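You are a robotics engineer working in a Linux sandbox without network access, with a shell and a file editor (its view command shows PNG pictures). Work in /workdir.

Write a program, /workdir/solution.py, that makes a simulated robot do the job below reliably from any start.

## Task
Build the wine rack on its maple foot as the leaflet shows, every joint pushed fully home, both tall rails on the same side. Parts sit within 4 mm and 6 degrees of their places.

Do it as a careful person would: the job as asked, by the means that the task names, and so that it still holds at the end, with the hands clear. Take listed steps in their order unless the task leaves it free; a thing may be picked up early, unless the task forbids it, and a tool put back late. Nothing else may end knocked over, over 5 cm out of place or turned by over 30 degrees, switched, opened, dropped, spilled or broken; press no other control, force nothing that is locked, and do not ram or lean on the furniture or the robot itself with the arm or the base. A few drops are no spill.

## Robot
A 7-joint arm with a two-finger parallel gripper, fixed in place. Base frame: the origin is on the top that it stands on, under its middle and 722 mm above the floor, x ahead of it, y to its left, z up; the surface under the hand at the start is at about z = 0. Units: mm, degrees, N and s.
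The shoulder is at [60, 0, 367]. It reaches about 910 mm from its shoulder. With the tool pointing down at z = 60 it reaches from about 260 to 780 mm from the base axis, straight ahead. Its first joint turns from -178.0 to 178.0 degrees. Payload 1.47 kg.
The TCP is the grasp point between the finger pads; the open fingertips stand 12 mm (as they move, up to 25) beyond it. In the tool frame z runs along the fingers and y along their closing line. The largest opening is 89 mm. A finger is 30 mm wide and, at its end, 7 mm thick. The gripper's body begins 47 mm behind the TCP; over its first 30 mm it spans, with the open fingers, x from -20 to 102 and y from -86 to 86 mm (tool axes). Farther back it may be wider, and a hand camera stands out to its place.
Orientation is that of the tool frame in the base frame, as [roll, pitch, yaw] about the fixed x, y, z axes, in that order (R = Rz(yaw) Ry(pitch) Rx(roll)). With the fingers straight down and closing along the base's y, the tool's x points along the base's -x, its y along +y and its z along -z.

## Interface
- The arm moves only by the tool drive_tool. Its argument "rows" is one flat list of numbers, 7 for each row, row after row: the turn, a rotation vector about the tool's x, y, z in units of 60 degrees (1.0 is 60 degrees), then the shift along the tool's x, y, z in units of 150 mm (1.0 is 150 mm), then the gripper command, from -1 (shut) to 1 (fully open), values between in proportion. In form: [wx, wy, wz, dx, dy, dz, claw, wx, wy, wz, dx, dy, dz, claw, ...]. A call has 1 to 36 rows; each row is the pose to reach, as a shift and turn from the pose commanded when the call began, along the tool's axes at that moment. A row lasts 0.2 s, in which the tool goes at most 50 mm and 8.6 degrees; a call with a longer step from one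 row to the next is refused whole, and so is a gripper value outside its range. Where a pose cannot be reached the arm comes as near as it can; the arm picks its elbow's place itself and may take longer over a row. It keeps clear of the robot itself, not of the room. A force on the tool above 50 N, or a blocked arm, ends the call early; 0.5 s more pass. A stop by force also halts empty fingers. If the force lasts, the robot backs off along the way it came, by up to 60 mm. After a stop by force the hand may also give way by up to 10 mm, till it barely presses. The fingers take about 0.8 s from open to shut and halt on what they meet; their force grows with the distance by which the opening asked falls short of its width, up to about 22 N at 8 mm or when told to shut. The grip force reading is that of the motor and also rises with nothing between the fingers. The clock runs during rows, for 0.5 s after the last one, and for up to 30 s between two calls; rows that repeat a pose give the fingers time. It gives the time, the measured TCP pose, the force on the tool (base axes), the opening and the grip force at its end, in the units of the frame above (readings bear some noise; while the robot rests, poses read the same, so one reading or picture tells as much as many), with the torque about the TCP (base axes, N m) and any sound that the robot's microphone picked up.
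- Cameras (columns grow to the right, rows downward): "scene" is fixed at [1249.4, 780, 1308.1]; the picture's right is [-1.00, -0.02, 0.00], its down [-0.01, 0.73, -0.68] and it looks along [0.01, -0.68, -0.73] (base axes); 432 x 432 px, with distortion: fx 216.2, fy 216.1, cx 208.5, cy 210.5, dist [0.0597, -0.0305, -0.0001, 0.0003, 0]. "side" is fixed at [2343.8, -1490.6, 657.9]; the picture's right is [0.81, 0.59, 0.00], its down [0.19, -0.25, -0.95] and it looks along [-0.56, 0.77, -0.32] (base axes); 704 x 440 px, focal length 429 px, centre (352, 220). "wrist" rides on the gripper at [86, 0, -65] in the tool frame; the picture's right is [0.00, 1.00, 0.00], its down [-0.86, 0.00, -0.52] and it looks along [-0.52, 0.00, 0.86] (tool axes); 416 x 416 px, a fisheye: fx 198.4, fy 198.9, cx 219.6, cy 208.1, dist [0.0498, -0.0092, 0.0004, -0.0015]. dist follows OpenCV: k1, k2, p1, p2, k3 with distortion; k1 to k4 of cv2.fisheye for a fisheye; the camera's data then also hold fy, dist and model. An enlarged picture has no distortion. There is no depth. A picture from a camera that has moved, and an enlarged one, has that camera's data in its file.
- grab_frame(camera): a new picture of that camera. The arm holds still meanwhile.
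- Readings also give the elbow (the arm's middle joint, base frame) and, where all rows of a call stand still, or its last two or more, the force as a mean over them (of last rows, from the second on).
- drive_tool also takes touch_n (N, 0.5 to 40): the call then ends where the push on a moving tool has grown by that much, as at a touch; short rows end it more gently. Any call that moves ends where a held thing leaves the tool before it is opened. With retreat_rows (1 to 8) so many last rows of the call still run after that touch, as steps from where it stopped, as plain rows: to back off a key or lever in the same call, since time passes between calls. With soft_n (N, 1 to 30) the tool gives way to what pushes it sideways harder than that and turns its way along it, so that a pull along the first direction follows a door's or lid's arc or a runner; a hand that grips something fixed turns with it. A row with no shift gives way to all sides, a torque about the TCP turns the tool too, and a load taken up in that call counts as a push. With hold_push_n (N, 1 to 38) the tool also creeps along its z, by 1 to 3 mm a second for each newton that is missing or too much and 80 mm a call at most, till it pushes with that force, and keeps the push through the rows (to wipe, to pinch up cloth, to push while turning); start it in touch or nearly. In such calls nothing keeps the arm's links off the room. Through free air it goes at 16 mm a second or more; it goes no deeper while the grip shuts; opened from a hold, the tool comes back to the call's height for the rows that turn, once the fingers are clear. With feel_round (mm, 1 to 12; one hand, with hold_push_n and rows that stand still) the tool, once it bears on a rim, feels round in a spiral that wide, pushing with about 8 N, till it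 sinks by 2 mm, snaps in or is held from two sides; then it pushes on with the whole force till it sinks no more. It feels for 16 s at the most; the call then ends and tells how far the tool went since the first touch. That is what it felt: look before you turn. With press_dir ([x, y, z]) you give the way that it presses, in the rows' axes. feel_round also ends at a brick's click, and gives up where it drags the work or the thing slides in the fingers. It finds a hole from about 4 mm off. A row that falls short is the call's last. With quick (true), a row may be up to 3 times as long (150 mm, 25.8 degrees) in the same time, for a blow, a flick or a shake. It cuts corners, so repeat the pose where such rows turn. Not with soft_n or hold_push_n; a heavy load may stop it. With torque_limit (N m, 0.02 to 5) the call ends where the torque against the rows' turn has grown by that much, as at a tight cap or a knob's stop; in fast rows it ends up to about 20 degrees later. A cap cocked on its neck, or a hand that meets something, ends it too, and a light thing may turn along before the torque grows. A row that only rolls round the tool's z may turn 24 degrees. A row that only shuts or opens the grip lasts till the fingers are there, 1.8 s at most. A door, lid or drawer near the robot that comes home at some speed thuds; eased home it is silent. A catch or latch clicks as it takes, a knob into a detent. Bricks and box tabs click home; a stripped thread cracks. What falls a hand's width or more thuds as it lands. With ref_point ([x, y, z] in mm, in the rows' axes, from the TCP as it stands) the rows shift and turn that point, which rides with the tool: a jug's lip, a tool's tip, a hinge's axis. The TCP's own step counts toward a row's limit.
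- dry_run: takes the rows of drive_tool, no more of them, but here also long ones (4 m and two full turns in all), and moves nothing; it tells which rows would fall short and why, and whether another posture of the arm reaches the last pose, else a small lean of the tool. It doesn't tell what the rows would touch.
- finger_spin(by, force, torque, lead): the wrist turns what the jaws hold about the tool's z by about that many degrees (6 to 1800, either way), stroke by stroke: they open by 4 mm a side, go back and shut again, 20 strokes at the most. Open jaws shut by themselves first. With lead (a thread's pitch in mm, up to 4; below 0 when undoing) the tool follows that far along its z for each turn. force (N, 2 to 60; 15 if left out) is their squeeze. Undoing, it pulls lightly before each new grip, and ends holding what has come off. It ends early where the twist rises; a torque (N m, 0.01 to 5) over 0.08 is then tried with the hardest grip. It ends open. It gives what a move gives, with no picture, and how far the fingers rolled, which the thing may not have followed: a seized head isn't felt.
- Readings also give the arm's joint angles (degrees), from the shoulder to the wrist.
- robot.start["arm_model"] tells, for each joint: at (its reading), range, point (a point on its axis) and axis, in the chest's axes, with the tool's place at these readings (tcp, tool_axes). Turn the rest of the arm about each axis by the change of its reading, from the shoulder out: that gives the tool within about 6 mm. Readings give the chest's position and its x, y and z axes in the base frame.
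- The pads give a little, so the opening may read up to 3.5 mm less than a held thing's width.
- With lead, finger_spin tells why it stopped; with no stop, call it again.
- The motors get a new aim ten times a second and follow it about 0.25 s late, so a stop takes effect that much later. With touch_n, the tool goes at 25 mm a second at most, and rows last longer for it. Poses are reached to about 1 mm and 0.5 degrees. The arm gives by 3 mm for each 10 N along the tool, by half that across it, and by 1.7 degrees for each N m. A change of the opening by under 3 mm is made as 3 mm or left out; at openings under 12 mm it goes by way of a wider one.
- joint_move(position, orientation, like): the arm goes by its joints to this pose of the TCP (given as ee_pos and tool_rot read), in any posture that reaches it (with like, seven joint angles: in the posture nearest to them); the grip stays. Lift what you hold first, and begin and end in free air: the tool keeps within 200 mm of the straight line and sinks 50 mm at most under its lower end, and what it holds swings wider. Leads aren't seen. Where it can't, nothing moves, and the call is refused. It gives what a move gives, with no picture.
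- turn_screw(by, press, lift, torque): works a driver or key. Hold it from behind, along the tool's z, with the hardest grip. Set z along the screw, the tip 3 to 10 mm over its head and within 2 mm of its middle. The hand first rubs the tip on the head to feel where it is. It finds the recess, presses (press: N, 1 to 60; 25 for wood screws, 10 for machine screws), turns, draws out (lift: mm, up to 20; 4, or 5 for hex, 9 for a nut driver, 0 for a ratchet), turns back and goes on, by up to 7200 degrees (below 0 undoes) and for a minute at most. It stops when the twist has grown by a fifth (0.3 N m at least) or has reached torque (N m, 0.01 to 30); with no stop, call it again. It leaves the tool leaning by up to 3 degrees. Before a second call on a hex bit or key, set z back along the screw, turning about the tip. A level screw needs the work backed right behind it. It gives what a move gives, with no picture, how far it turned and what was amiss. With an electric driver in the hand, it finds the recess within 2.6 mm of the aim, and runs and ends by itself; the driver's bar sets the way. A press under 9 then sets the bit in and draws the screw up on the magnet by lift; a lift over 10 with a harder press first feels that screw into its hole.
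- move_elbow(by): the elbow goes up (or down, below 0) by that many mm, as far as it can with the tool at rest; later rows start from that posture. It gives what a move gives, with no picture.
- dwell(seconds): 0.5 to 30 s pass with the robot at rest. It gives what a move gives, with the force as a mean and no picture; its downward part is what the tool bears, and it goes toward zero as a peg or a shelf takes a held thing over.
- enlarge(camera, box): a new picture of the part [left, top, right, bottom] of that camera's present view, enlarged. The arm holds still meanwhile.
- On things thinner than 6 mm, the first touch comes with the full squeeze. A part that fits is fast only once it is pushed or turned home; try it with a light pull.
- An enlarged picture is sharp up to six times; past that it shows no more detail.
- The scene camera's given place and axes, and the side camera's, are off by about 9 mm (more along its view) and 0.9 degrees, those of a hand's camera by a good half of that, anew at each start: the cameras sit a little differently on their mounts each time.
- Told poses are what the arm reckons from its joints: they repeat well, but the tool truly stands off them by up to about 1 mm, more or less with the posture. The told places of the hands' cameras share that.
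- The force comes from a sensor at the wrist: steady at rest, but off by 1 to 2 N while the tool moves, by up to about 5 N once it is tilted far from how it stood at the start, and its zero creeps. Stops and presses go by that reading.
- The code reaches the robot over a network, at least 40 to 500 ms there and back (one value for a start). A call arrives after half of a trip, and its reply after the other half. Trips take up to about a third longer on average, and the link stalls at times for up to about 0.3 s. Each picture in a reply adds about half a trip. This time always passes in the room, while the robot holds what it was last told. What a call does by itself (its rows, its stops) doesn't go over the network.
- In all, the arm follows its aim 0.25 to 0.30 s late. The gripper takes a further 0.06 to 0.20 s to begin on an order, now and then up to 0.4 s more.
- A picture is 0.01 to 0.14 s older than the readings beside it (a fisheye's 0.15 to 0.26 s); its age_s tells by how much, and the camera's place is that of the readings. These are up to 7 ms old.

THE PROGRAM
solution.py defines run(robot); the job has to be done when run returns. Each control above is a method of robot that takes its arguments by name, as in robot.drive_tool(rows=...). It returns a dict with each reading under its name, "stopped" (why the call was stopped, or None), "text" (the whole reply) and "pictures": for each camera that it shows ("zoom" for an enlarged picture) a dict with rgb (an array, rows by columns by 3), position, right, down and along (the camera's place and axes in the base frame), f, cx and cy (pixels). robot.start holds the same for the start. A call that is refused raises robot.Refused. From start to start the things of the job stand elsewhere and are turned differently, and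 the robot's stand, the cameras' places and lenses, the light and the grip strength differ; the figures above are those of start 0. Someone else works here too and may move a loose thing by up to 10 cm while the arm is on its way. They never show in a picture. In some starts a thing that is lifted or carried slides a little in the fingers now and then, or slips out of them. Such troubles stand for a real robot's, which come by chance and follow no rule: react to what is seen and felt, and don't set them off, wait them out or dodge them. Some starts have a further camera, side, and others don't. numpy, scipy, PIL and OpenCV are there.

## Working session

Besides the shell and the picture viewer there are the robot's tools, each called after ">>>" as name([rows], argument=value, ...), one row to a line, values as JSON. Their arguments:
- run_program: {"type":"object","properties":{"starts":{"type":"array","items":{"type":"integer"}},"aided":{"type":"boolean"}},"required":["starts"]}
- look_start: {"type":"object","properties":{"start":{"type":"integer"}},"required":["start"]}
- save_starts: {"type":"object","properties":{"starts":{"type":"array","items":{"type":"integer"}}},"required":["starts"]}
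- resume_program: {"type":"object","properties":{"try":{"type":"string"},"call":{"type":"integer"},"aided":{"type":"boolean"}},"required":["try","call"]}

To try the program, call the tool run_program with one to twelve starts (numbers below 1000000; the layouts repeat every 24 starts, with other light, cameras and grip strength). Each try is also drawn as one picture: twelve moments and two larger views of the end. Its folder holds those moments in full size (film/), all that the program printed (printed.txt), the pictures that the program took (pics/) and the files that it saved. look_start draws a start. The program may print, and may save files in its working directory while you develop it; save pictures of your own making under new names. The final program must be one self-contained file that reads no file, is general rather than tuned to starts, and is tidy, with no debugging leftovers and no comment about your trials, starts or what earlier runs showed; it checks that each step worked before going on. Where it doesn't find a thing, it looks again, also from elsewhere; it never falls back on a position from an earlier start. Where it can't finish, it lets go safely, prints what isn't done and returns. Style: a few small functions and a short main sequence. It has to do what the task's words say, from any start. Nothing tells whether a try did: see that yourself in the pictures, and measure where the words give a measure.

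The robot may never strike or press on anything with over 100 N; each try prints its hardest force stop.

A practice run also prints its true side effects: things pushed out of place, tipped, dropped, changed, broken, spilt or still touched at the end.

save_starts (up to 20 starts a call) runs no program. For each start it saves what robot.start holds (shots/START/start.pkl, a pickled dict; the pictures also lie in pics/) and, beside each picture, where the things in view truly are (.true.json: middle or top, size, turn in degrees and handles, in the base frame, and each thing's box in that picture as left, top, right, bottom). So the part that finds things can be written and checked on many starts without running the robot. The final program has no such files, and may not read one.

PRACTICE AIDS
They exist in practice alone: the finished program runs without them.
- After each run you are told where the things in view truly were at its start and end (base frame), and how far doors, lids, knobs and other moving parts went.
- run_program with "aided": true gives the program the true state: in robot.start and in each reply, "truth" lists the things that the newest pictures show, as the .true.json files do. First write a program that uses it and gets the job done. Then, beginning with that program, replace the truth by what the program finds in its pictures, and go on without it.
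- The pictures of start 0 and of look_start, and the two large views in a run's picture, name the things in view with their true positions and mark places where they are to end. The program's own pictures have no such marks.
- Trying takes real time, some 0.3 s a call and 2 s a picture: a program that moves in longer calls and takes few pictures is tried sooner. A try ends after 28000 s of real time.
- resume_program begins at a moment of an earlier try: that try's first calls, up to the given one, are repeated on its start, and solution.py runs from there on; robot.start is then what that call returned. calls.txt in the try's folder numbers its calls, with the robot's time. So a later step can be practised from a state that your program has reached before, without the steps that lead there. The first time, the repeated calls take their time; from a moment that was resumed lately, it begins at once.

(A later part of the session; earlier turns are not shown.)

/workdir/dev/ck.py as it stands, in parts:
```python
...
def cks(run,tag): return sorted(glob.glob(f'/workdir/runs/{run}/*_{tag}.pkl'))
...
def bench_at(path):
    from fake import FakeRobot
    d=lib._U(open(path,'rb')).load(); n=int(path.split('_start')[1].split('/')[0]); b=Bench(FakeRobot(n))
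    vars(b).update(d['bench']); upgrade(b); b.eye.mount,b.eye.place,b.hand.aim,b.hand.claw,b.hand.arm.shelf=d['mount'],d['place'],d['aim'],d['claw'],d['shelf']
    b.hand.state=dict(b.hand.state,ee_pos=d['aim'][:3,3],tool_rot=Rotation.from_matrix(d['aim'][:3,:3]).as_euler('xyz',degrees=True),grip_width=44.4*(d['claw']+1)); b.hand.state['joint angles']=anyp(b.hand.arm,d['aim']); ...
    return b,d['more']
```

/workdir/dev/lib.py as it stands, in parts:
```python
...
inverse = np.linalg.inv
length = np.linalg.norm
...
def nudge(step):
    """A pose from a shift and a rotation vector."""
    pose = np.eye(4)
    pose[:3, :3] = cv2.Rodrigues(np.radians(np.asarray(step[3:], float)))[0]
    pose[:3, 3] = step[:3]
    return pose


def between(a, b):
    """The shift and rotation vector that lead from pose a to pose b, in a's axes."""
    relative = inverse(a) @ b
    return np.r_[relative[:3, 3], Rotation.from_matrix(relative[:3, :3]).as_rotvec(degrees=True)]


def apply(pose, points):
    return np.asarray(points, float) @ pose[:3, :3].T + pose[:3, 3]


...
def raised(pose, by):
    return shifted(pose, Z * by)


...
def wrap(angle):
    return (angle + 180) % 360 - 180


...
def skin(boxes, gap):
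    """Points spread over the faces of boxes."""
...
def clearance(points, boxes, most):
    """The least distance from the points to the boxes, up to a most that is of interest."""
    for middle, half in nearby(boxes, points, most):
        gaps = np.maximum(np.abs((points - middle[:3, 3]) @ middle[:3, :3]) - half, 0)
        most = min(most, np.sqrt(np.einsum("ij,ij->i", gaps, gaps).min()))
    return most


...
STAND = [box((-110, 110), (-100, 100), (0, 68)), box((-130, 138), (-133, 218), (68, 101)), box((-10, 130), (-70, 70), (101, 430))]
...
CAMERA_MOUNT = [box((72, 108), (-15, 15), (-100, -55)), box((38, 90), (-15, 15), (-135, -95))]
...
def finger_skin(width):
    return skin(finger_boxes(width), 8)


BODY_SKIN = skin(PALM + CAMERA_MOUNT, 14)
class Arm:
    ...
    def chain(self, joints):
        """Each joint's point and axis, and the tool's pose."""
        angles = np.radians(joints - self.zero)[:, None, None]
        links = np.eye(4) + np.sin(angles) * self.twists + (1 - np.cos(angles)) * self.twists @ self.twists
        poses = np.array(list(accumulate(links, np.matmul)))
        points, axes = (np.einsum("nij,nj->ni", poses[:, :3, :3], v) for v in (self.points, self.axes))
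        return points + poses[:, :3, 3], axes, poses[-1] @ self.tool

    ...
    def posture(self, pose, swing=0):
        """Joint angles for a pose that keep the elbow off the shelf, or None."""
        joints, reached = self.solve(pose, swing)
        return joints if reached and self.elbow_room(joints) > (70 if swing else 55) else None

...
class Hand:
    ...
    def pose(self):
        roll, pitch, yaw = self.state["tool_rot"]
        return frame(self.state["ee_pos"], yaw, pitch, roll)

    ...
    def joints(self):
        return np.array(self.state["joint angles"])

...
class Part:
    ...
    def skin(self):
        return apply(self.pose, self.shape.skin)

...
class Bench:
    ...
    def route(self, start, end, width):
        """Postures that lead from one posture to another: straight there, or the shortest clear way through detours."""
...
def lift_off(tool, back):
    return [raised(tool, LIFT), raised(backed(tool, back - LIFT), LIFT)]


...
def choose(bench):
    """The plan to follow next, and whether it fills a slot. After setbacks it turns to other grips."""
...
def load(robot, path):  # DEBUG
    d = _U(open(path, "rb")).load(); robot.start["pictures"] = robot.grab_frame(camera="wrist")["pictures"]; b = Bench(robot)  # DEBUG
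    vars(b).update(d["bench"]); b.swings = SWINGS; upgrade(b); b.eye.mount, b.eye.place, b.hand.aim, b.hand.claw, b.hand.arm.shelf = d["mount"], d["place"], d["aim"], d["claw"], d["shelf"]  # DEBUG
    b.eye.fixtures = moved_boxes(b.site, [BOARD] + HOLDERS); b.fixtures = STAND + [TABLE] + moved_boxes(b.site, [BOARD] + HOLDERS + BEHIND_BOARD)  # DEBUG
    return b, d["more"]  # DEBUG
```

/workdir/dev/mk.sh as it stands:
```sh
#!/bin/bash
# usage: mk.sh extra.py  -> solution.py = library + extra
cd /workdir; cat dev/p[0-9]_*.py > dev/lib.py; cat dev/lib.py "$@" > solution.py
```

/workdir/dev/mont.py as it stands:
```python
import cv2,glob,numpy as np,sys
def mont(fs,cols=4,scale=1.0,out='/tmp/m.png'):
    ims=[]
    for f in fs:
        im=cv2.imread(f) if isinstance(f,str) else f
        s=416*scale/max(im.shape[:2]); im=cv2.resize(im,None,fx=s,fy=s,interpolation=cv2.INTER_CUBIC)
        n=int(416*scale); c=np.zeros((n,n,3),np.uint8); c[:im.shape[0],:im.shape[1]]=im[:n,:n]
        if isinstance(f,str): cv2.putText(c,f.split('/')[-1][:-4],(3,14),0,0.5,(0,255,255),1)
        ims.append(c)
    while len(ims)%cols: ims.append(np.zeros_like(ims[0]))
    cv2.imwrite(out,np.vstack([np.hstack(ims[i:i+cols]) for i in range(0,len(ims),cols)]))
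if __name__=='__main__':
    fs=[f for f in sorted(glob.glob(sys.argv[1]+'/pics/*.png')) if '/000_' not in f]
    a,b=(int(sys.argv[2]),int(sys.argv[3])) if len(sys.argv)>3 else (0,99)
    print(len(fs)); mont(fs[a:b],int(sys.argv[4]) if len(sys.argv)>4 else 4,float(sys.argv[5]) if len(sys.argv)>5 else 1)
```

>>> run_program(starts=[12,13,19,1,15,16])

```text
start 12: the program ran to its end; ended at 610 s after 408 calls; force stops 0; side effects: none; picture: runs/061_start12/film.png
truly, at the start (base frame, mm): tall notched rail middle [375.0, -535.0, 45.0], turned 180.0 degrees; low scalloped rail middle [375.0, -591.0, 35.0], turned 180.0 degrees; notched maple runner middle [375.0, -150.0, 25.0], turned 90.0 degrees; tall notched rail middle [375.0, -647.0, 45.0], turned 180.0 degrees; low scalloped rail middle [375.0, -703.0, 35.0], turned 180.0 degrees; notched maple runner middle [375.0, -93.0, 25.0], turned 90.0 degrees; turned walnut post middle [480.0, 28.0, 89.0], turned 90.0 degrees; red finial middle [236.0, -111.0, 27.0], turned -15.0 degrees; turned walnut post middle [410.0, 28.0, 89.0], turned 90.0 degrees; red finial middle [216.0, -51.0, 27.0], turned -80.0 degrees; turned walnut post middle [340.0, 28.0, 89.0], turned 90.0 degrees; red finial middle [317.0, -17.0, 27.0], turned -134.0 degrees; turned walnut post middle [270.0, 28.0, 89.0], turned 90.0 degrees; red finial middle [260.0, -47.0, 27.0], turned -175.0 degrees; maple rack foot middle [345.0, -340.0, 25.0], turned 90.0 degrees; wine rack parts board middle [375.0, -340.0, 15.0], turned 90.0 degrees
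truly, at the end (base frame, mm): tall notched rail middle [405.0, -339.0, 45.0], turned 90.0 degrees; low scalloped rail middle [285.0, -339.0, 35.0], turned 90.0 degrees; notched maple runner middle [345.0, -469.0, 146.0], turned 90.0 degrees; tall notched rail middle [405.0, -339.0, 166.0], turned 90.0 degrees; low scalloped rail middle [285.0, -339.0, 156.0], turned -90.0 degrees; notched maple runner middle [346.0, -209.0, 146.0], turned 90.0 degrees; turned walnut post middle [438.0, -469.0, 97.0], turned 46.0 degrees; red finial middle [438.0, -469.0, 174.0], turned -19.0 degrees; turned walnut post middle [438.0, -209.0, 97.0], turned 60.0 degrees; red finial middle [252.0, -209.0, 174.0], turned -96.0 degrees; turned walnut post middle [252.0, -469.0, 97.0], turned 15.0 degrees; red finial middle [439.0, -209.0, 174.0], turned 161.0 degrees; turned walnut post middle [253.0, -209.0, 97.0], turned 31.0 degrees; red finial middle [253.0, -469.0, 174.0], turned 169.0 degrees; maple rack foot middle [345.0, -339.0, 25.0], turned 90.0 degrees; wine rack parts board middle [375.0, -340.0, 15.0], turned 90.0 degrees
open: []

start 13: the program ran to its end; ended at 732 s after 490 calls; force stops 0; side effects: pressed on leaflet shelves with the arm or base; picture: runs/061_start13/film.png
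truly, at the start (base frame, mm): tall notched rail middle [375.0, -585.0, 45.0], turned 180.0 degrees; low scalloped rail middle [375.0, -641.0, 35.0], turned 180.0 degrees; notched maple runner middle [375.0, -200.0, 25.0], turned 90.0 degrees; tall notched rail middle [375.0, -697.0, 45.0], turned 180.0 degrees; low scalloped rail middle [389.0, -767.0, 37.0], turned -9.0 degrees; notched maple runner middle [375.0, -143.0, 25.0], turned 90.0 degrees; turned walnut post middle [480.0, -22.0, 89.0], turned 90.0 degrees; red finial middle [295.0, -100.0, 27.0], turned 92.0 degrees; turned walnut post middle [410.0, -22.0, 89.0], turned 90.0 degrees; red finial middle [383.0, -65.0, 27.0], turned -59.0 degrees; turned walnut post middle [340.0, -22.0, 89.0], turned 90.0 degrees; red finial middle [185.0, 20.0, 12.0], turned -91.0 degrees; turned walnut post middle [270.0, -22.0, 89.0], turned 90.0 degrees; red finial middle [492.0, -252.0, 27.0], turned 5.0 degrees
truly, at the end (base frame, mm): tall notched rail middle [403.0, -388.0, 45.0], turned 90.0 degrees; low scalloped rail middle [283.0, -388.0, 35.0], turned 90.0 degrees; notched maple runner middle [343.0, -518.0, 146.0], turned 90.0 degrees; tall notched rail middle [403.0, -388.0, 166.0], turned -90.0 degrees; low scalloped rail middle [284.0, -388.0, 156.0], turned 90.0 degrees; notched maple runner middle [344.0, -258.0, 146.0], turned 90.0 degrees; turned walnut post middle [436.0, -518.0, 97.0], turned 31.0 degrees; red finial middle [250.0, -518.0, 174.0], turned 107.0 degrees; turned walnut post middle [437.0, -258.0, 97.0], turned 60.0 degrees; red finial middle [437.0, -258.0, 174.0], turned 4.0 degrees; turned walnut post middle [250.0, -518.0, 97.0], turned 14.0 degrees; red finial middle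 [251.0, -258.0, 174.0], turned -134.0 degrees; turned walnut post middle [251.0, -258.0, 97.0], turned 30.0 degrees; red finial middle [436.0, -518.0, 174.0], turned 5.0 degrees; maple rack foot middle [343.0, -388.0, 25.0], turned 90.0 degrees; wine rack parts board middle [374.0, -390.0, 15.0], turned 90.0 degrees
Trying again: the arm was stopped on its way
Trying again: the arm was stopped on its way
open: []

start 19: the program ran to its end; ended at 585 s after 416 calls; force stops 0; side effects: none; picture: runs/061_start19/film.png
truly, at the start (base frame, mm): tall notched rail middle [375.0, -535.0, 45.0], turned 180.0 degrees; low scalloped rail middle [375.0, -591.0, 35.0], turned 180.0 degrees; notched maple runner middle [375.0, -150.0, 25.0], turned 90.0 degrees; tall notched rail middle [375.0, -647.0, 45.0], turned 180.0 degrees; low scalloped rail middle [375.0, -703.0, 35.0], turned 180.0 degrees; notched maple runner middle [554.0, -146.0, 13.0], turned 178.0 degrees; turned walnut post middle [480.0, 28.0, 89.0], turned 90.0 degrees; red finial middle [510.0, -323.0, 27.0], turned -134.0 degrees; turned walnut post middle [410.0, 28.0, 89.0], turned 90.0 degrees; red finial middle [266.0, -86.0, 27.0], turned 87.0 degrees; turned walnut post middle [340.0, 28.0, 89.0], turned 90.0 degrees; red finial middle [450.0, -64.0, 27.0], turned 40.0 degrees; turned walnut post middle [270.0, 28.0, 89.0], turned 90.0 degrees; red finial middle [459.0, -114.0, 27.0], turned 180.0 degrees; wine rack parts board middle [375.0, -340.0, 15.0], turned 90.0 degrees; maple rack foot middle [345.0, -340.0, 25.0], turned 90.0 degrees
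truly, at the end (base frame, mm): tall notched rail middle [406.0, -340.0, 45.0], turned 90.0 degrees; low scalloped rail middle [285.0, -339.0, 35.0], turned 90.0 degrees; notched maple runner middle [346.0, -210.0, 146.0], turned -90.0 degrees; tall notched rail middle [406.0, -340.0, 166.0], turned 90.0 degrees; low scalloped rail middle [286.0, -340.0, 156.0], turned -90.0 degrees; notched maple runner middle [346.0, -470.0, 146.0], turned -90.0 degrees; turned walnut post middle [438.0, -470.0, 97.0], turned 45.0 degrees; red finial middle [439.0, -470.0, 174.0], turned -121.0 degrees; turned walnut post middle [439.0, -210.0, 97.0], turned 60.0 degrees; red finial middle [253.0, -210.0, 174.0], turned 92.0 degrees; turned walnut post middle [253.0, -470.0, 97.0], turned 25.0 degrees; red finial middle [253.0, -470.0, 174.0], turned 41.0 degrees; turned walnut post middle [253.0, -210.0, 97.0], turned 45.0 degrees; red finial middle [439.0, -210.0, 174.0], turned -178.0 degrees; maple rack foot middle [345.0, -340.0, 25.0], turned 90.0 degrees; wine rack parts board middle [375.0, -340.0, 15.0], turned 90.0 degrees
open: []

start 1: the program ran to its end; ended at 672 s after 410 calls; force stops 0; side effects: none; picture: runs/061_start1/film.png
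truly, at the start (base frame, mm): tall notched rail middle [679.0, -148.0, 45.0], turned -135.0 degrees; low scalloped rail middle [755.0, -185.0, 35.0], turned -135.0 degrees; notched maple runner middle [587.0, 159.0, 25.0], turned -143.0 degrees; tall notched rail middle [758.0, -228.0, 45.0], turned -135.0 degrees; low scalloped rail middle [798.0, -267.0, 35.0], turned -135.0 degrees; notched maple runner middle [365.0, 99.0, 25.0], turned 125.0 degrees; turned walnut post middle [355.0, 324.0, 89.0], turned 135.0 degrees; red finial middle [440.0, 287.0, 27.0], turned 121.0 degrees; turned walnut post middle [305.0, 274.0, 89.0], turned 135.0 degrees; red finial middle [247.0, 153.0, 27.0], turned 56.0 degrees; turned walnut post middle [256.0, 225.0, 89.0], turned 135.0 degrees; red finial middle [300.0, 180.0, 27.0], turned 135.0 degrees; turned walnut post middle [206.0, 175.0, 89.0], turned 135.0 degrees; red finial middle [274.0, 105.0, 27.0], turned 53.0 degrees; maple rack foot middle [520.0, -32.0, 25.0], turned 135.0 degrees; wine rack parts board middle [541.0, -11.0, 15.0], turned 135.0 degrees
truly, at the end (base frame, mm): tall notched rail middle [562.0, 11.0, 45.0], turned 135.0 degrees; low scalloped rail middle [477.0, -74.0, 35.0], turned -45.0 degrees; notched maple runner middle [612.0, -124.0, 146.0], turned -45.0 degrees; tall notched rail middle [562.0, 11.0, 166.0], turned -45.0 degrees; low scalloped rail middle [477.0, -74.0, 156.0], turned -45.0 degrees; notched maple runner middle [428.0, 61.0, 146.0], turned 135.0 degrees; turned walnut post middle [677.0, -58.0, 97.0], turned 90.0 degrees; red finial middle [677.0, -58.0, 174.0], turned 122.0 degrees; turned walnut post middle [494.0, 126.0, 97.0], turned 105.0 degrees; red finial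 middle [362.0, -5.0, 174.0], turned -16.0 degrees; turned walnut post middle [546.0, -189.0, 97.0], turned 75.0 degrees; red finial middle [494.0, 126.0, 174.0], turned 136.0 degrees; turned walnut post middle [362.0, -5.0, 97.0], turned 90.0 degrees; red finial middle [546.0, -189.0, 174.0], turned 52.0 degrees; maple rack foot middle [519.0, -32.0, 25.0], turned 135.0 degrees; wine rack parts board middle [541.0, -11.0, 15.0], turned 135.0 degrees
open: []

start 15: the program ran to its end; ended at 551 s after 400 calls; force stops 0; side effects: none; picture: runs/061_start15/film.png
truly, at the start (base frame, mm): tall notched rail middle [679.0, -148.0, 45.0], turned -135.0 degrees; low scalloped rail middle [718.0, -188.0, 35.0], turned -135.0 degrees; notched maple runner middle [407.0, 124.0, 25.0], turned 135.0 degrees; tall notched rail middle [758.0, -228.0, 45.0], turned -135.0 degrees; low scalloped rail middle [798.0, -267.0, 35.0], turned -135.0 degrees; notched maple runner middle [366.0, 164.0, 25.0], turned 135.0 degrees; turned walnut post middle [355.0, 324.0, 89.0], turned 135.0 degrees; red finial middle [197.0, 117.0, 27.0], turned 66.0 degrees; turned walnut post middle [305.0, 274.0, 89.0], turned 135.0 degrees; red finial middle [591.0, 96.0, 27.0], turned -62.0 degrees; turned walnut post middle [256.0, 225.0, 89.0], turned 135.0 degrees; red finial middle [506.0, 223.0, 27.0], turned 150.0 degrees; turned walnut post middle [206.0, 175.0, 89.0], turned 135.0 degrees; red finial middle [306.0, 169.0, 27.0], turned -167.0 degrees; wine rack parts board middle [541.0, -11.0, 15.0], turned 135.0 degrees; maple rack foot middle [520.0, -32.0, 25.0], turned 135.0 degrees
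truly, at the end (base frame, mm): tall notched rail middle [562.0, 12.0, 45.0], turned 135.0 degrees; low scalloped rail middle [477.0, -73.0, 35.0], turned 135.0 degrees; notched maple runner middle [611.0, -123.0, 146.0], turned 135.0 degrees; tall notched rail middle [562.0, 12.0, 166.0], turned -45.0 degrees; low scalloped rail middle [477.0, -73.0, 156.0], turned -45.0 degrees; notched maple runner middle [428.0, 62.0, 146.0], turned 135.0 degrees; turned walnut post middle [677.0, -57.0, 97.0], turned 90.0 degrees; red finial middle [362.0, -3.0, 174.0], turned 36.0 degrees; turned walnut post middle [494.0, 127.0, 97.0], turned 105.0 degrees; red finial middle [678.0, -57.0, 174.0], turned -45.0 degrees; turned walnut post middle [545.0, -188.0, 97.0], turned 76.0 degrees; red finial middle [494.0, 128.0, 174.0], turned 147.0 degrees; turned walnut post middle [362.0, -3.0, 97.0], turned 90.0 degrees; red finial middle [546.0, -188.0, 174.0], turned -167.0 degrees; maple rack foot middle [519.0, -30.0, 25.0], turned 135.0 degrees; wine rack parts board middle [541.0, -11.0, 15.0], turned 135.0 degrees
open: []

start 16: the program ran to its end; ended at 811 s after 466 calls; force stops 0; side effects: pressed on leaflet shelves with the arm or base; picture: runs/061_start16/film.png
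truly, at the start (base frame, mm): tall notched rail middle [375.0, -585.0, 45.0], turned 180.0 degrees; low scalloped rail middle [375.0, -641.0, 35.0], turned -180.0 degrees; notched maple runner middle [375.0, -200.0, 25.0], turned 90.0 degrees; tall notched rail middle [375.0, -697.0, 45.0], turned 180.0 degrees; low scalloped rail middle [375.0, -753.0, 35.0], turned -180.0 degrees; notched maple runner middle [375.0, -143.0, 25.0], turned 90.0 degrees; turned walnut post middle [480.0, -22.0, 89.0], turned 90.0 degrees; red finial middle [514.0, -117.0, 27.0], turned -68.0 degrees; turned walnut post middle [410.0, -22.0, 89.0], turned 90.0 degrees; red finial middle [190.0, -194.0, 12.0], turned -106.0 degrees; turned walnut post middle [340.0, -22.0, 89.0], turned 90.0 degrees; red finial middle [466.0, -104.0, 27.0], turned 10.0 degrees; turned walnut post middle [270.0, -22.0, 89.0], turned 90.0 degrees; red finial middle [423.0, -76.0, 27.0], turned -153.0 degrees; wine rack leaflet middle [14.0, -378.0, 133.0], turned 77.0 degrees; maple rack foot middle [345.0, -390.0, 25.0], turned 90.0 degrees
truly, at the end (base frame, mm): tall notched rail middle [406.0, -389.0, 45.0], turned 90.0 degrees; low scalloped rail middle [285.0, -389.0, 35.0], turned 90.0 degrees; notched maple runner middle [346.0, -519.0, 146.0], turned 90.0 degrees; tall notched rail middle [405.0, -389.0, 166.0], turned -90.0 degrees; low scalloped rail middle [286.0, -389.0, 156.0], turned -90.0 degrees; notched maple runner middle [346.0, -259.0, 146.0], turned 90.0 degrees; turned walnut post middle [438.0, -519.0, 97.0], turned 30.0 degrees; red finial middle [439.0, -260.0, 174.0], turned -69.0 degrees; turned walnut post middle [439.0, -259.0, 97.0], turned 60.0 degrees; red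 finial middle [439.0, -519.0, 174.0], turned -119.0 degrees; turned walnut post middle [252.0, -519.0, 97.0], turned 14.0 degrees; red finial middle [253.0, -519.0, 174.0], turned 9.0 degrees; turned walnut post middle [253.0, -259.0, 97.0], turned 31.0 degrees; red finial middle [253.0, -258.0, 174.0], turned -17.0 degrees; maple rack foot middle [345.0, -389.0, 25.0], turned 90.0 degrees; wine rack parts board middle [375.0, -390.0, 15.0], turned 90.0 degrees
Trying again: the arm was stopped on its way
open: []
```

```bash
cd /workdir/dev; for s in 13 16; do echo "== $s"; grep -n -B5 -A2 "TROUBLE" ../runs/061_start$s/log.txt | grep -v "seen\|swarm\|fit \|lifted" | sed 's/  */ /g' | cut -c1-220; grep "^posture\|REFUSED" ../runs/061_start$s/log.txt; done
```

```text
== 13
188-===== finial [ 464.14 -136.96 22.7 ] False [-19.22 -0. -28.74 0. 60. -0. ] 40 55 0 40 55 0 618.9
189-inspect finial [-0.25 -1.16 -2.75 -0.3 -0.07 0. ] 0.95
190-gripped 23.1 27.9 [ 0.1 0.2 -0.2]
192-posture [ -81.29 18.46 0.28 122.39 32.97 92.11 -156.53] [-38.2 -11.5 1.1 144.5 1.1 47.7 -58.4] 35.09
193:TROUBLE the arm was stopped on its way 640.5 the arm was blocked (forearm on something outside); the commanded pose is now the measured one
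194-REFUSED 2 [-38. -11. 1. 144. 1. 48. -58.] [ 7. 39. -1. 108. -36. 94. 138.]
195-posture [-15.54 14.01 0.27 126.38 -17.72 70.76 39.6 ] [-38.2 -11.5 1.3 144.7 0.8 47.1 -56.9] 35.02
196:TROUBLE the arm was stopped on its way 643.4 the arm was blocked (forearm on something outside); the commanded pose is now the measured one
197-REFUSED 2 [-38. -12. 1. 145. 1. 47. -57.] [ 7. 39. -1. 108. -36. 94. 138.]
198-set down [-0.53 -0.35 0.36 -0.19 0.1 -0.06] [-0.2 0.7 -0.2]
REFUSED 2 [116.  40. -82. 168.  57.  56. -43.] [-14.  -2.   0. 146.  13.  34. 158.]
posture [ -81.29   18.46    0.28  122.39   32.97   92.11 -156.53] [-38.2 -11.5   1.1 144.5   1.1  47.7 -58.4] 35.09
REFUSED 2 [-38. -11.   1. 144.   1.  48. -58.] [  7.  39.  -1. 108. -36.  94. 138.]
posture [-15.54  14.01   0.27 126.38 -17.72  70.76  39.6 ] [-38.2 -11.5   1.3 144.7   0.8  47.1 -56.9] 35.02
REFUSED 2 [-38. -12.   1. 145.   1.  47. -57.] [  7.  39.  -1. 108. -36.  94. 138.]
== 16
161-inspect finial [-0.6 -0.67 -0.15 0.02 -0.01 0. ] 0.95
162-gripped 23.1 27.8 [0.1 0.1 0.1]
164-REFUSED 2 [ -27. 13. 1. 150. 84. 33. -150.] [-26. -4. -0. 141. -9. 88. 154.]
165-posture [-25.61 -3.68 -0.1 140.94 -8.73 88.47 154.02] [-15.5 -12.2 -7.8 159.5 38. 45.5 16.9] 38.19
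166:TROUBLE the arm was stopped on its way 702.7 the arm was blocked (upper arm on something outside); the commanded pose is now the measured one
167-REFUSED 2 [-15. -12. -8. 159. 38. 46. 16.] [ -21. 20. -0. 141. 123. 22. -152.]
168-set down [ 0.22 0.37 -0.24 0.07 -0.2 0.05] [-1. -0.2 -0.2]
REFUSED 2 [  0.  -6.  -3. 167.  70.  -3. -74.] [-63.  18.   0.  92.   4.  79. -63.]
REFUSED 2 [ -27.   13.    1.  150.   84.   33. -150.] [-26.  -4.  -0. 141.  -9.  88. 154.]
posture [-25.61  -3.68  -0.1  140.94  -8.73  88.47 154.02] [-15.5 -12.2  -7.8 159.5  38.   45.5  16.9] 38.19
REFUSED 2 [-15. -12.  -8. 159.  38.  46.  16.] [ -21.   20.   -0.  141.  123.   22. -152.]
REFUSED 2 [ -24.   16.    0.  145.  120.   22. -151.] [-30.   7.  -0. 120. -13.  94. 151.]
REFUSED 1 [ -24.   16.    0.  145.  120.   22. -151.] [-27.  12.   0. 132.  53.  58.   0.]
REFUSED 1 [-23.  12.  -4. 132.  54.  58.  -1.] [-30.   7.  -0. 120. -13.  94. 151.]
```

```bash
cd /workdir/dev; awk '$2>680 && $2<712' ../runs/061_start16/calls.txt | cut -c1-100; awk '$2>628 && $2<650' ../runs/061_start13/calls.txt | cut -c1-100; ls ../runs/061_start16/ | tail -22 | tr '\n' ' '; grep -n "=====" ../runs/061_start16/log.txt | tail -2 | cut -c1-200; cat e11.py | head -30
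```

```text
394 681.4 s joint_move
395 682.7 s dwell
396 683.0 s enlarge
397 684.3 s drive_tool
398 687.1 s drive_tool
399 689.4 s drive_tool
400 691.5 s drive_tool
401 693.2 s drive_tool
402 698.2 s joint_move
403 702.7 s joint_move
404 704.0 s dwell
405 707.5 s joint_move
406 710.2 s joint_move
407 711.3 s drive_tool
425 630.2 s drive_tool
426 632.2 s drive_tool
427 634.1 s drive_tool
428 635.7 s drive_tool
429 637.6 s joint_move
430 640.5 s joint_move
431 641.6 s dwell
432 643.4 s joint_move
433 644.5 s dwell
434 648.4 s joint_move
0598.1_verify.pkl 0607.3_inspect.pkl 0622.4_measure.pkl 0634.7_fit.pkl 0634.7_verify.pkl 0642.2_inspect.pkl 0659.1_measure.pkl 0671.6_fit.pkl 0671.6_verify.pkl 0682.7_inspect.pkl 0758.1_fit.pkl 0758.1_survey.pkl 0769.6_inspect.pkl 0794.6_measure.pkl 0806.5_verify.pkl calls.txt film film.png log.txt pics printed.txt solution.py 160:===== finial [423.34 -75.75  27.52] True [ -2.64   2.64 -31.67  13.74  33.16 -43.56] 40 55 0 40 55 0 671.6
171:===== finial [ 466.09 -137.52   27.26] True [ -3.73   0.   -31.67  -0.    35.     0.  ] 40 55 0 40 55 0 758.1
def run(robot):
    b, more = load(robot, "/workdir/runs/044_start13/0434.6_fit.pkl"); h = b.hand
    try: advance(b, next(s for s in b.slots if not s.part))
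    except Trouble as t: print(t)
    L = open("log.txt").read().split("\n"); print("\n".join(l for i, l in enumerate(L) if i % 5 == 0 or not l.startswith("lifted")))
```

```bash
cd /workdir/dev; cat > e11.py <<'EOF'
def run(robot):
    b, more = load(robot, "/workdir/runs/061_start16/0682.7_inspect.pkl"); h = b.hand
    def go(j):
        goal = h.arm.chain(j)[2]; t = h.state["time"]; j0 = h.joints
        try:
            h.state = robot.joint_move(position=goal[:3, 3].tolist(), orientation=Rotation.from_matrix(goal[:3, :3]).as_euler("xyz", degrees=True).tolist(), like=j.tolist())
            print(j.round(), "max", np.abs(j - j0).max().round(), "err", np.abs(h.joints - j).max().round(1), "t", round(h.state["time"] - t, 1), goal[:3, 3].round(), h.state["stopped"])
            return h.state["text"]
        except robot.Refused as e: print(j.round(), "REFUSED", e)
    a, e = h.joints, np.array([-25.61, -3.68, -0.1, 140.94, -8.73, 88.47, 154.02])
    print(a, h.pose[:3, 3])
    for s in np.linspace(0, 1, 7)[1:]: txt = go(a + s * (e - a))
    print(txt[:300])
    for s in (0.66, 1, 0.5, 1, 0.33): go(a + s * (e - a))
EOF
./mk.sh dev/e11.py
```

```text
(no output)
```

>>> resume_program(try="061_start16", call=402)

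```text
start 16: the program ran to its end; ended at 716 s after 12 calls; force stops 0; side effects: wr finial3 is still touched; pressed on leaflet shelves with the arm or base; picture: runs/062_start16/film.png
truly, at the start (base frame, mm): tall notched rail middle [375.0, -585.0, 45.0], turned 180.0 degrees; low scalloped rail middle [375.0, -641.0, 35.0], turned -180.0 degrees; notched maple runner middle [375.0, -200.0, 25.0], turned 90.0 degrees; tall notched rail middle [375.0, -697.0, 45.0], turned 180.0 degrees; low scalloped rail middle [375.0, -753.0, 35.0], turned -180.0 degrees; notched maple runner middle [375.0, -143.0, 25.0], turned 90.0 degrees; turned walnut post middle [480.0, -22.0, 89.0], turned 90.0 degrees; red finial middle [514.0, -117.0, 27.0], turned -68.0 degrees; turned walnut post middle [410.0, -22.0, 89.0], turned 90.0 degrees; red finial middle [190.0, -194.0, 12.0], turned -106.0 degrees; turned walnut post middle [340.0, -22.0, 89.0], turned 90.0 degrees; red finial middle [466.0, -104.0, 27.0], turned 10.0 degrees; turned walnut post middle [270.0, -22.0, 89.0], turned 90.0 degrees; red finial middle [423.0, -76.0, 27.0], turned -153.0 degrees; wine rack leaflet middle [14.0, -378.0, 133.0], turned 77.0 degrees; maple rack foot middle [345.0, -390.0, 25.0], turned 90.0 degrees
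truly, at the end (base frame, mm): tall notched rail middle [406.0, -389.0, 45.0], turned 90.0 degrees; low scalloped rail middle [285.0, -389.0, 35.0], turned 90.0 degrees; notched maple runner middle [346.0, -519.0, 146.0], turned 90.0 degrees; tall notched rail middle [406.0, -388.0, 173.0], turned -90.0 degrees; low scalloped rail middle [286.0, -389.0, 156.0], turned -90.0 degrees; notched maple runner middle [346.0, -260.0, 146.0], turned 90.0 degrees; turned walnut post middle [438.0, -519.0, 97.0], turned 30.0 degrees; red finial middle [439.0, -260.0, 174.0], turned -68.0 degrees; turned walnut post middle [439.0, -260.0, 97.0], turned 60.0 degrees; turned walnut post middle [253.0, -519.0, 97.0], turned 15.0 degrees; red finial middle [253.0, -519.0, 174.0], turned 9.0 degrees; turned walnut post middle [253.0, -259.0, 97.0], turned 30.0 degrees; red finial middle [260.0, -75.0, 194.0], turned 9.0 degrees; maple rack foot middle [345.0, -389.0, 25.0], turned 90.0 degrees; wine rack parts board middle [375.0, -390.0, 15.0], turned 90.0 degrees; wine rack leaflet middle [14.0, -378.0, 133.0], turned 77.0 degrees
[-17.2   4.9  -9.  145.6  38.1  61.5   1.2] [360.2 -26.2 162.6]
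[-19.   3.  -8. 145.  30.  66.  27.] max 25.0 err 2.5 t 2.0 [338. -29. 172.] None
[-20.   2.  -6. 144.  22.  70.  52.] max 25.0 err 4.6 t 1.6 [315. -37. 182.] None
[-21.   1.  -5. 143.  15.  75.  78.] max 26.0 err 6.4 t 1.5 [291. -51. 193.] None
[-23.  -1.  -3. 142.   7.  79. 103.] max 25.0 err 7.7 t 1.6 [268. -70. 205.] None
[-24.  -2.  -2. 142.  -1.  84. 129.] max 26.0 err 8.8 t 1.6 [246. -94. 220.] None
[-26.  -4.  -0. 141.  -9.  88. 154.] max 25.0 err 9.6 t 1.5 [ 225. -121.  239.] None
time: 702.7
ee_pos: [225.1, -121.6, 239.2]
tool_rot: [162.3, -43.7, -168.6]
ft_force: [-0.7, -0.1, -0.5]
moment: [0.02, -0.02, -0.04]
grip_width: 23.1
finger_force: 27.7
joint angles: [-16.0, -3.7, -9.6, 140.9, -9.3, 88.6, 154.5]
elbow: [89.0, -17.9, 663.0]
chest position: [0.1, -0.1, 367.0]
chest a
[-23.  -1.  -3. 143.   7.  79. 102.] max 52.0 err 9.2 t 2.1 [269. -69. 205.] None
[-26.  -4.  -0. 141.  -9.  88. 154.] max 52.0 err 9.5 t 2.0 [ 225. -121.  239.] None
[-21.   1.  -5. 143.  15.  75.  78.] max 77.0 err 3.2 t 2.6 [291. -51. 193.] None
[-26.  -4.  -0. 141.  -9.  88. 154.] max 77.0 err 1.5 t 2.5 [ 225. -121.  239.] None
[-20.   2.  -6. 144.  23.  70.  52.] max 103.0 err 74.1 t 3.0 [316. -37. 182.] the arm was blocked (upper arm on something outside); the commanded pose is now the measured one
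```

```bash
cd /workdir/dev; cat > e11.py <<'EOF'
def run(robot):
    b, more = load(robot, "/workdir/runs/061_start16/0682.7_inspect.pkl"); h = b.hand
    def go(j):
        j = np.array(j, float); goal = h.arm.chain(j)[2]; t = h.state["time"]; j0 = h.joints; p0 = h.pose
        try:
            h.state = robot.joint_move(position=goal[:3, 3].tolist(), orientation=Rotation.from_matrix(goal[:3, :3]).as_euler("xyz", degrees=True).tolist(), like=j.tolist())
            d = np.abs(j - j0).max()
            print((j - j0).round(), "turn", length(between(p0, goal)[3:]).round(), "err", np.abs(h.joints - j).max().round(1), "extra t", round(h.state["time"] - t - 1 - d / 50, 1), h.state["stopped"] or "")
            return h.state["text"]
        except robot.Refused as e: print((j - j0).round(), "REFUSED", e)
    a = np.array([-25, 25, 0, 100, 0, 55, 0.]); go(a)
    for d in (60, 85, 100, 150): go(a + [0, 0, 0, 0, 0, 0, d]); go(a)
    a = np.array([-25, 25, 0, 100, 0, 95, 0.]); go(a)
    for d in (85, 100, 150): go(a + [0, 0, 0, 0, 0, 0, d]); go(a)
    for d in (40, 80, 120): go(a + [0, 0, 0, 0, d, 0, 0]); go(a)
    txt = go(a + [0, 0, 0, 0, 60, 0, 130]); go(a)
    print(txt[300:])
EOF
./mk.sh dev/e11.py
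```

```text
(no output)
```

>>> resume_program(try="061_start16", call=402)

```text
start 16: the program ran to its end; ended at 764 s after 25 calls; force stops 0; side effects: wr finial3 is still touched; picture: runs/063_start16/film.png
truly, at the start (base frame, mm): tall notched rail middle [375.0, -585.0, 45.0], turned 180.0 degrees; low scalloped rail middle [375.0, -641.0, 35.0], turned -180.0 degrees; notched maple runner middle [375.0, -200.0, 25.0], turned 90.0 degrees; tall notched rail middle [375.0, -697.0, 45.0], turned 180.0 degrees; low scalloped rail middle [375.0, -753.0, 35.0], turned -180.0 degrees; notched maple runner middle [375.0, -143.0, 25.0], turned 90.0 degrees; turned walnut post middle [480.0, -22.0, 89.0], turned 90.0 degrees; red finial middle [514.0, -117.0, 27.0], turned -68.0 degrees; turned walnut post middle [410.0, -22.0, 89.0], turned 90.0 degrees; red finial middle [190.0, -194.0, 12.0], turned -106.0 degrees; turned walnut post middle [340.0, -22.0, 89.0], turned 90.0 degrees; red finial middle [466.0, -104.0, 27.0], turned 10.0 degrees; turned walnut post middle [270.0, -22.0, 89.0], turned 90.0 degrees; red finial middle [423.0, -76.0, 27.0], turned -153.0 degrees; wine rack leaflet middle [14.0, -378.0, 133.0], turned 77.0 degrees; maple rack foot middle [345.0, -390.0, 25.0], turned 90.0 degrees
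truly, at the end (base frame, mm): tall notched rail middle [406.0, -389.0, 45.0], turned 90.0 degrees; low scalloped rail middle [285.0, -389.0, 35.0], turned 90.0 degrees; notched maple runner middle [346.0, -519.0, 146.0], turned 90.0 degrees; tall notched rail middle [406.0, -388.0, 173.0], turned -90.0 degrees; low scalloped rail middle [286.0, -389.0, 156.0], turned -90.0 degrees; notched maple runner middle [346.0, -260.0, 146.0], turned 90.0 degrees; turned walnut post middle [438.0, -519.0, 97.0], turned 30.0 degrees; red finial middle [439.0, -260.0, 174.0], turned -68.0 degrees; turned walnut post middle [439.0, -260.0, 97.0], turned 60.0 degrees; red finial middle [439.0, -519.0, 174.0], turned -119.0 degrees; turned walnut post middle [253.0, -519.0, 97.0], turned 15.0 degrees; turned walnut post middle [253.0, -259.0, 97.0], turned 30.0 degrees; red finial middle [405.0, -161.0, 231.0], turned 103.0 degrees; wine rack parts board middle [375.0, -390.0, 15.0], turned 90.0 degrees; maple rack foot middle [345.0, -389.0, 25.0], turned 90.0 degrees
[ -8.  20.   9. -46. -38.  -6.  -1.] turn 50.0 err 0.8 extra t 0.5 
[-1.  0.  1.  0. -0.  0. 60.] turn 60.0 err 1.7 extra t 0.2 
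[ -1.   0.   2.   0.  -1.   0. -59.] turn 60.0 err 0.8 extra t 0.0 
[ 1.  0. -1.  0.  0.  0. 85.] turn 85.0 err 2.1 extra t 0.0 
[ -2.   0.   2.   0.  -1.   0. -84.] turn 85.0 err 0.7 extra t 0.0 
[ 1.  0. -1. -0.  0.  0. 99.] turn 100.0 err 1.8 extra t 0.0 
[ -2.   0.   2.   0.  -1.   0. -99.] turn 100.0 err 0.2 extra t 0.0 
[ -0.   0.   0.   0.   0.   0. 150.] turn 150.0 err 2.4 extra t 0.0 
[  -2.    0.    2.   -0.   -1.    0. -149.] turn 150.0 err 1.3 extra t 0.0 
[ 1.  0. -1.  0.  1. 40. -1.] turn 40.0 err 0.7 extra t 0.0 
[ 1.  0. -1.  0.  0.  0. 85.] turn 85.0 err 1.4 extra t 0.0 
[ -1.   0.   1.   0.  -0.   0. -84.] turn 85.0 err 1.2 extra t 0.0 
[  1.  -0.  -1.   0.   0.  -0. 100.] turn 100.0 err 1.7 extra t 0.0 
[  -2.   -0.    2.    0.   -0.    0. -100.] turn 100.0 err 0.8 extra t 0.0 
[ -1.  -0.   1.   0.  -0.  -0. 150.] turn 150.0 err 0.5 extra t -0.0 
[  -0.    0.    0.   -0.   -0.    0. -150.] turn 150.0 err 0.3 extra t 0.0 
[-0.  0.  0.  0. 40.  0.  0.] turn 40.0 err 0.3 extra t 0.1 
[  0.   0.  -0.  -0. -40.   0.   0.] turn 40.0 err 1.3 extra t 0.0 
[-1.  0.  1. -0. 80.  0.  1.] turn 80.0 err 1.4 extra t 0.0 
[  1.   0.  -1.  -0. -80.   0.   0.] turn 80.0 err 0.4 extra t 0.0 
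[ -0.   0.   0.  -0. 120.   0.   0.] turn 120.0 err 1.3 extra t 0.1 
[   1.    0.   -1.    0. -120.    0.    0.] turn 120.0 err 2.2 extra t 0.0 
[ -2.  -0.   2.   0.  60.   0. 131.] turn 132.0 err 1.6 extra t -0.0 
[  -1.    0.    2.   -0.  -61.   -0. -130.] turn 132.0 err 0.4 extra t -0.1 
[[1.0, 0.0, 0.0], [0.0, 1.0, 0.0], [0.0, 0.0, 1.0]]
```

```bash
cd /workdir/dev; cat > e11.py <<'EOF'
def run(robot):
    b, more = load(robot, "/workdir/runs/061_start16/0682.7_inspect.pkl"); h = b.hand
    def go(j, say=True):
        j = np.array(j, float); goal = h.arm.chain(j)[2]; t = h.state["time"]; j0 = h.joints; p0 = h.pose
        try:
            h.state = robot.joint_move(position=goal[:3, 3].tolist(), orientation=Rotation.from_matrix(goal[:3, :3]).as_euler("xyz", degrees=True).tolist(), like=j.tolist())
            d = np.abs(j - j0).max()
            if say: print(j0.round(), "->", j.round(), "got", h.joints.round(), h.pose[:3, 3].round(), "extra t", round(h.state["time"] - t - 1 - d / 50, 1), (h.state["stopped"] or "")[:30])
        except robot.Refused as e: print(j0.round(), "->", j.round(), "REFUSED", e)
    a, e = h.joints, np.array([-25.61, -3.68, -0.1, 140.94, -8.73, 88.47, 154.02])
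    off = np.array([0, 25, 0, -45, 0, 0, 0])
    go(a + off); go(e + off); go(a + off)
    off = np.array([0, 12, 0, -20, 0, 0, 0])
    go(a + off); go(e + off); go(a + off)
    go(np.array([-27, 13, 1, 150, 84, 33, -150]) + off); go(e + off); go(a + off); go(a); go(e)
    print(h.state["text"][-400:])
EOF
./mk.sh dev/e11.py
```

```text
(no output)
```

>>> resume_program(try="061_start16", call=402)

```text
start 16: the program ran to its end; ended at 728 s after 12 calls; force stops 0; side effects: wr finial3 is still touched; pressed on leaflet shelves with the arm or base; picture: runs/064_start16/film.png
truly, at the start (base frame, mm): tall notched rail middle [375.0, -585.0, 45.0], turned 180.0 degrees; low scalloped rail middle [375.0, -641.0, 35.0], turned -180.0 degrees; notched maple runner middle [375.0, -200.0, 25.0], turned 90.0 degrees; tall notched rail middle [375.0, -697.0, 45.0], turned 180.0 degrees; low scalloped rail middle [375.0, -753.0, 35.0], turned -180.0 degrees; notched maple runner middle [375.0, -143.0, 25.0], turned 90.0 degrees; turned walnut post middle [480.0, -22.0, 89.0], turned 90.0 degrees; red finial middle [514.0, -117.0, 27.0], turned -68.0 degrees; turned walnut post middle [410.0, -22.0, 89.0], turned 90.0 degrees; red finial middle [190.0, -194.0, 12.0], turned -106.0 degrees; turned walnut post middle [340.0, -22.0, 89.0], turned 90.0 degrees; red finial middle [466.0, -104.0, 27.0], turned 10.0 degrees; turned walnut post middle [270.0, -22.0, 89.0], turned 90.0 degrees; red finial middle [423.0, -76.0, 27.0], turned -153.0 degrees; wine rack leaflet middle [14.0, -378.0, 133.0], turned 77.0 degrees; maple rack foot middle [345.0, -390.0, 25.0], turned 90.0 degrees
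truly, at the end (base frame, mm): tall notched rail middle [406.0, -389.0, 45.0], turned 90.0 degrees; low scalloped rail middle [285.0, -389.0, 35.0], turned 90.0 degrees; notched maple runner middle [346.0, -519.0, 146.0], turned 90.0 degrees; tall notched rail middle [406.0, -388.0, 173.0], turned -90.0 degrees; low scalloped rail middle [286.0, -389.0, 156.0], turned -90.0 degrees; notched maple runner middle [346.0, -260.0, 146.0], turned 90.0 degrees; turned walnut post middle [438.0, -519.0, 97.0], turned 30.0 degrees; red finial middle [439.0, -260.0, 174.0], turned -68.0 degrees; turned walnut post middle [439.0, -260.0, 97.0], turned 60.0 degrees; red finial middle [439.0, -519.0, 174.0], turned -119.0 degrees; turned walnut post middle [253.0, -519.0, 97.0], turned 15.0 degrees; turned walnut post middle [253.0, -259.0, 97.0], turned 30.0 degrees; red finial middle [344.0, -23.0, 167.0], turned 92.0 degrees; wine rack parts board middle [375.0, -390.0, 15.0], turned 90.0 degrees; maple rack foot middle [345.0, -389.0, 25.0], turned 90.0 degrees
[-17.   5.  -9. 146.  38.  62.   1.] -> [-17.  30.  -9. 101.  38.  62.   1.] got [-18.  30.  -8. 101.  38.  61.   2.] [ 601. -144.  199.] extra t 0.6 
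[-18.  30.  -8. 101.  38.  61.   2.] -> [-26.  21.  -0.  96.  -9.  88. 154.] got [-24.  21.  -2.  96.  -8.  88. 154.] [ 457. -233.  281.] extra t 0.4 
[-24.  21.  -2.  96.  -8.  88. 154.] -> [-17.  30.  -9. 101.  38.  62.   1.] got [-18.  30.  -9. 100.  38.  62.   2.] [ 601. -144.  198.] extra t 0.2 
[-18.  30.  -9. 100.  38.  62.   2.] -> [-17.  17.  -9. 126.  38.  62.   1.] got [-17.  17.  -9. 126.  38.  62.   1.] [469. -84. 171.] extra t 0.2 
[-17.  17.  -9. 126.  38.  62.   1.] -> [-26.   8.  -0. 121.  -9.  88. 154.] got [-22.   8.  -4. 121.  -8.  89. 154.] [ 332. -172.  254.] extra t 0.3 
[-22.   8.  -4. 121.  -8.  89. 154.] -> [-17.  17.  -9. 126.  38.  62.   1.] got [-18.  17.  -9. 126.  38.  62.   1.] [470. -84. 171.] extra t 0.4 
[-18.  17.  -9. 126.  38.  62.   1.] -> [ -27.   25.    1.  130.   84.   33. -150.] got [ -26.   25.    0.  130.   84.   33. -150.] [ 527. -149.  105.] extra t 0.1 
[ -26.   25.    0.  130.   84.   33. -150.] -> [-26.   8.  -0. 121.  -9.  88. 154.] REFUSED it found no way there; nothing moved
[ -26.   25.    0.  130.   84.   33. -150.] -> [-17.  17.  -9. 126.  38.  62.   1.] got [-16.  17. -10. 125.  38.  62.   1.] [470. -84. 171.] extra t 0.4 
[-16.  17. -10. 125.  38.  62.   1.] -> [-17.   5.  -9. 146.  38.  62.   1.] got [-16.   5. -10. 146.  38.  62.   1.] [359. -26. 162.] extra t 0.2 
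[-16.   5. -10. 146.  38.  62.   1.] -> [-26.  -4.  -0. 141.  -9.  88. 154.] got [-15. -17.  -7. 163.  37.  42.  22.] [344. -36. 180.] extra t -0.4 the arm was blocked (upper arm
 [-15.3, -17.1, -6.8, 163.2, 37.0, 42.2, 22.3]
elbow: [23.1, 4.0, 662.0]
the upper arm leant on something, up to 511 N
chest position: [0.4, 0.1, 367.0]
chest axes: [[1.0, 0.0, -0.001], [0.0, 1.0, -0.0007], [0.001, 0.0007, 1.0]]
hardest press of base, trunk or arm so far: 504 N
stops so far: 1
stopped: the arm was blocked (upper arm on something outside); the commanded pose is now the measured one
```

```bash
cd /workdir/dev; export OMP_NUM_THREADS=1 OPENBLAS_NUM_THREADS=1; cat > t35.py <<'EOF'
from ck import *
def seg(p,a,b):
    t=np.clip((p-a)@(b-a)/((b-a)@(b-a)),0,1); return length(p-a-t[:,None]*(b-a),axis=1).min()
def show(b,a,e):
    arm=b.hand.arm; P=np.r_[BODY_SKIN,finger_skin(24)]; t0,t1=arm.chain(a)[2],arm.chain(e)[2]
    for s in np.linspace(0,1,9):
        j=a+s*(e-a); pts,ax,t=arm.chain(j); q=apply(t,P); cam=apply(t,skin(CAMERA_MOUNT,10))
        print(j.round(),t[:3,3].round(),'off',round(seg(t[None,:3,3],t0[:3,3],t1[:3,3])),'stand',round(clearance(q,STAND,300)),'cam-upper',round(seg(cam,pts[1],pts[3])),'cam-fore',round(seg(cam,pts[3],pts[5])),'tilt',round(np.degrees(np.arccos(-t[2,2]))))
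b,m=bench_at('/workdir/runs/061_start16/0682.7_inspect.pkl')
show(b,np.array([-16,5,-10,146,38,62,1.]),np.array([-25.61,-3.68,-0.1,140.94,-8.73,88.47,154.02]))
f=[f for f in cks('061_start13','fit') if '0618' in f][0]; b,m=bench_at(f)
(part,hold,t,l),_=choose(b); arm=b.hand.arm
a=arm.posture(lift_off(t.tool,t.back)[1],t.swing); e=arm.posture(raised(l.tool,40),l.swing); b.held,b.in_hand=part,inverse(hold.grip)
r=b.route(a,e,24); print(a,r)
show(b,r[-2] if len(r)>1 else a,e)
EOF
python -W ignore t35.py
```

```text
[-16.   5. -10. 146.  38.  62.   1.] [355. -22. 161.] off 0 stand 168 cam-upper 369 cam-fore 160 tilt 41
[-17.   4.  -9. 145.  32.  65.  20.] [340. -24. 169.] off 8 stand 156 cam-upper 351 cam-fore 157 tilt 41
[-18.   3.  -8. 145.  26.  69.  39.] [323. -30. 176.] off 14 stand 145 cam-upper 331 cam-fore 152 tilt 41
[-20.   2.  -6. 144.  20.  72.  58.] [306. -38. 184.] off 17 stand 131 cam-upper 311 cam-fore 145 tilt 41
[-21.   1.  -5. 143.  15.  75.  78.] [289. -50. 192.] off 19 stand 120 cam-upper 287 cam-fore 138 tilt 41
[-22.  -0.  -4. 143.   9.  79.  97.] [272. -64. 202.] off 18 stand 109 cam-upper 259 cam-fore 130 tilt 42
[-23.  -2.  -3. 142.   3.  82. 116.] [255. -81. 212.] off 14 stand 93 cam-upper 229 cam-fore 124 tilt 43
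[-24.  -3.  -1. 142.  -3.  85. 135.] [ 240. -100.  225.] off 8 stand 81 cam-upper 203 cam-fore 118 tilt 44
[-26.  -4.  -0. 141.  -9.  88. 154.] [ 225. -121.  239.] off 0 stand 75 cam-upper 183 cam-fore 111 tilt 46
[-16.05  40.6   -0.19  99.05  -3.94  69.91  -5.59] [array([-19.33,  20.65,  -0.17, 100.01,  -5.44,  91.73,  -9.93]), array([ -81.29,   18.46,    0.28,  122.39,   32.97,   92.11, -156.53])]
[-19.  21.  -0. 100.  -5.  92. -10.] [ 447. -162.  267.] off 0 stand 300 cam-upper 449 cam-fore 159 tilt 33
[-27.  20.  -0. 103.  -1.  92. -28.] [ 415. -186.  255.] off 8 stand 277 cam-upper 437 cam-fore 155 tilt 35
[-35.  20.  -0. 106.   4.  92. -47.] [ 385. -205.  246.] off 11 stand 255 cam-upper 423 cam-fore 149 tilt 38
[-43.  20.  -0. 108.   9.  92. -65.] [ 356. -220.  238.] off 13 stand 237 cam-upper 407 cam-fore 143 tilt 41
[-50.  20.   0. 111.  14.  92. -83.] [ 330. -232.  233.] off 12 stand 222 cam-upper 391 cam-fore 135 tilt 44
[ -58.   19.    0.  114.   19.   92. -102.] [ 305. -243.  230.] off 10 stand 206 cam-upper 373 cam-fore 129 tilt 48
[ -66.   19.    0.  117.   23.   92. -120.] [ 283. -253.  228.] off 8 stand 193 cam-upper 348 cam-fore 123 tilt 52
[ -74.   19.    0.  120.   28.   92. -138.] [ 262. -263.  227.] off 4 stand 185 cam-upper 317 cam-fore 117 tilt 56
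[ -81.   18.    0.  122.   33.   92. -157.] [ 241. -274.  228.] off 0 stand 183 cam-upper 289 cam-fore 109 tilt 60
```

```bash
cd /workdir/dev; export OMP_NUM_THREADS=1 OPENBLAS_NUM_THREADS=1; cat > t35.py <<'EOF'
from ck import *
b,m=bench_at('/workdir/runs/061_start16/0682.7_inspect.pkl'); arm=b.hand.arm
for a,e,x in (([-16,5,-10,146,38,62,1.],[-25.61,-3.68,-0.1,140.94,-8.73,88.47,154.02],[-15.3, -17.1, -6.8, 163.2, 37.0, 42.2, 22.3]),
  ([-19.33,20.65,-0.17,100.01,-5.44,91.73,-9.93],[-81.29,18.46,0.28,122.39,32.97,92.11,-156.53],[-38.2,-11.5,1.1,144.5,1.1,47.7,-58.4])):
    A,E,B=(arm.chain(np.array(j))[2] for j in (a,e,x)); st=between(A,E)
    print(st,between(A,B),between(A,B)/st)
    print(min((length(g:=between(A@nudge(st*s),B)),s,tuple(g.round(1))) for s in np.linspace(0,1,101)))
EOF
python -W ignore t35.py
```

```text
[ -55.37  133.36 -108.12  -26.2    50.4   127.52] [ -9.14  10.23 -21.76   5.74  19.96  14.02] [ 0.17  0.08  0.2  -0.22  0.4   0.11]
(np.float64(19.53181328806244), np.float64(0.13), (np.float64(-2.9), np.float64(-5.9), np.float64(-8.4), np.float64(11.0), np.float64(12.0), np.float64(-1.5)))
[-137.8   140.91  132.97   17.15   80.19  -73.49] [-54.9   72.02  66.02  -7.97  31.84 -28.16] [ 0.4   0.51  0.5  -0.46  0.4   0.38]
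(np.float64(20.936090712327825), np.float64(0.45), (np.float64(-3.0), np.float64(10.8), np.float64(6.2), np.float64(-14.4), np.float64(-8.3), np.float64(0.4)))
```

```bash
cd /workdir/dev; export OMP_NUM_THREADS=1 OPENBLAS_NUM_THREADS=1; cat >> t35.py <<'EOF'
    eu=lambda T: Rotation.from_matrix(T[:3,:3]).as_euler('xyz',degrees=True)
    print('euler',eu(A),eu(B),eu(E),wrap(eu(B)-eu(A))/wrap(eu(E)-eu(A)), 'z',A[:3,2],B[:3,2],E[:3,2])
    print('pos',A[:3,3],B[:3,3],E[:3,3])
EOF
python -W ignore t35.py | grep "euler\|pos"
```

```text
euler [-159.89   36.32  -48.73] [-164.91   21.33  -70.83] [ 162.24  -43.54 -168.67] [0.13 0.19 0.18] z [-0.11  0.64 -0.76] [ 0.13  0.42 -0.9 ] [-0.7   0.17 -0.69]
pos [355.12 -22.46 161.38] [344.03 -35.73 180.43] [ 225.39 -120.84  239.05]
euler [-179.25   32.79   -7.94] [-179.1    -0.14   20.53] [-180.    -60.     60.01] [-0.2   0.35  0.42] z [-0.53  0.09 -0.84] [-0.    0.02 -1.  ] [ 0.43  0.75 -0.5 ]
pos [ 447.34 -162.33  266.57] [ 355.89 -221.42  240.03] [ 241.08 -274.07  227.9 ]
```

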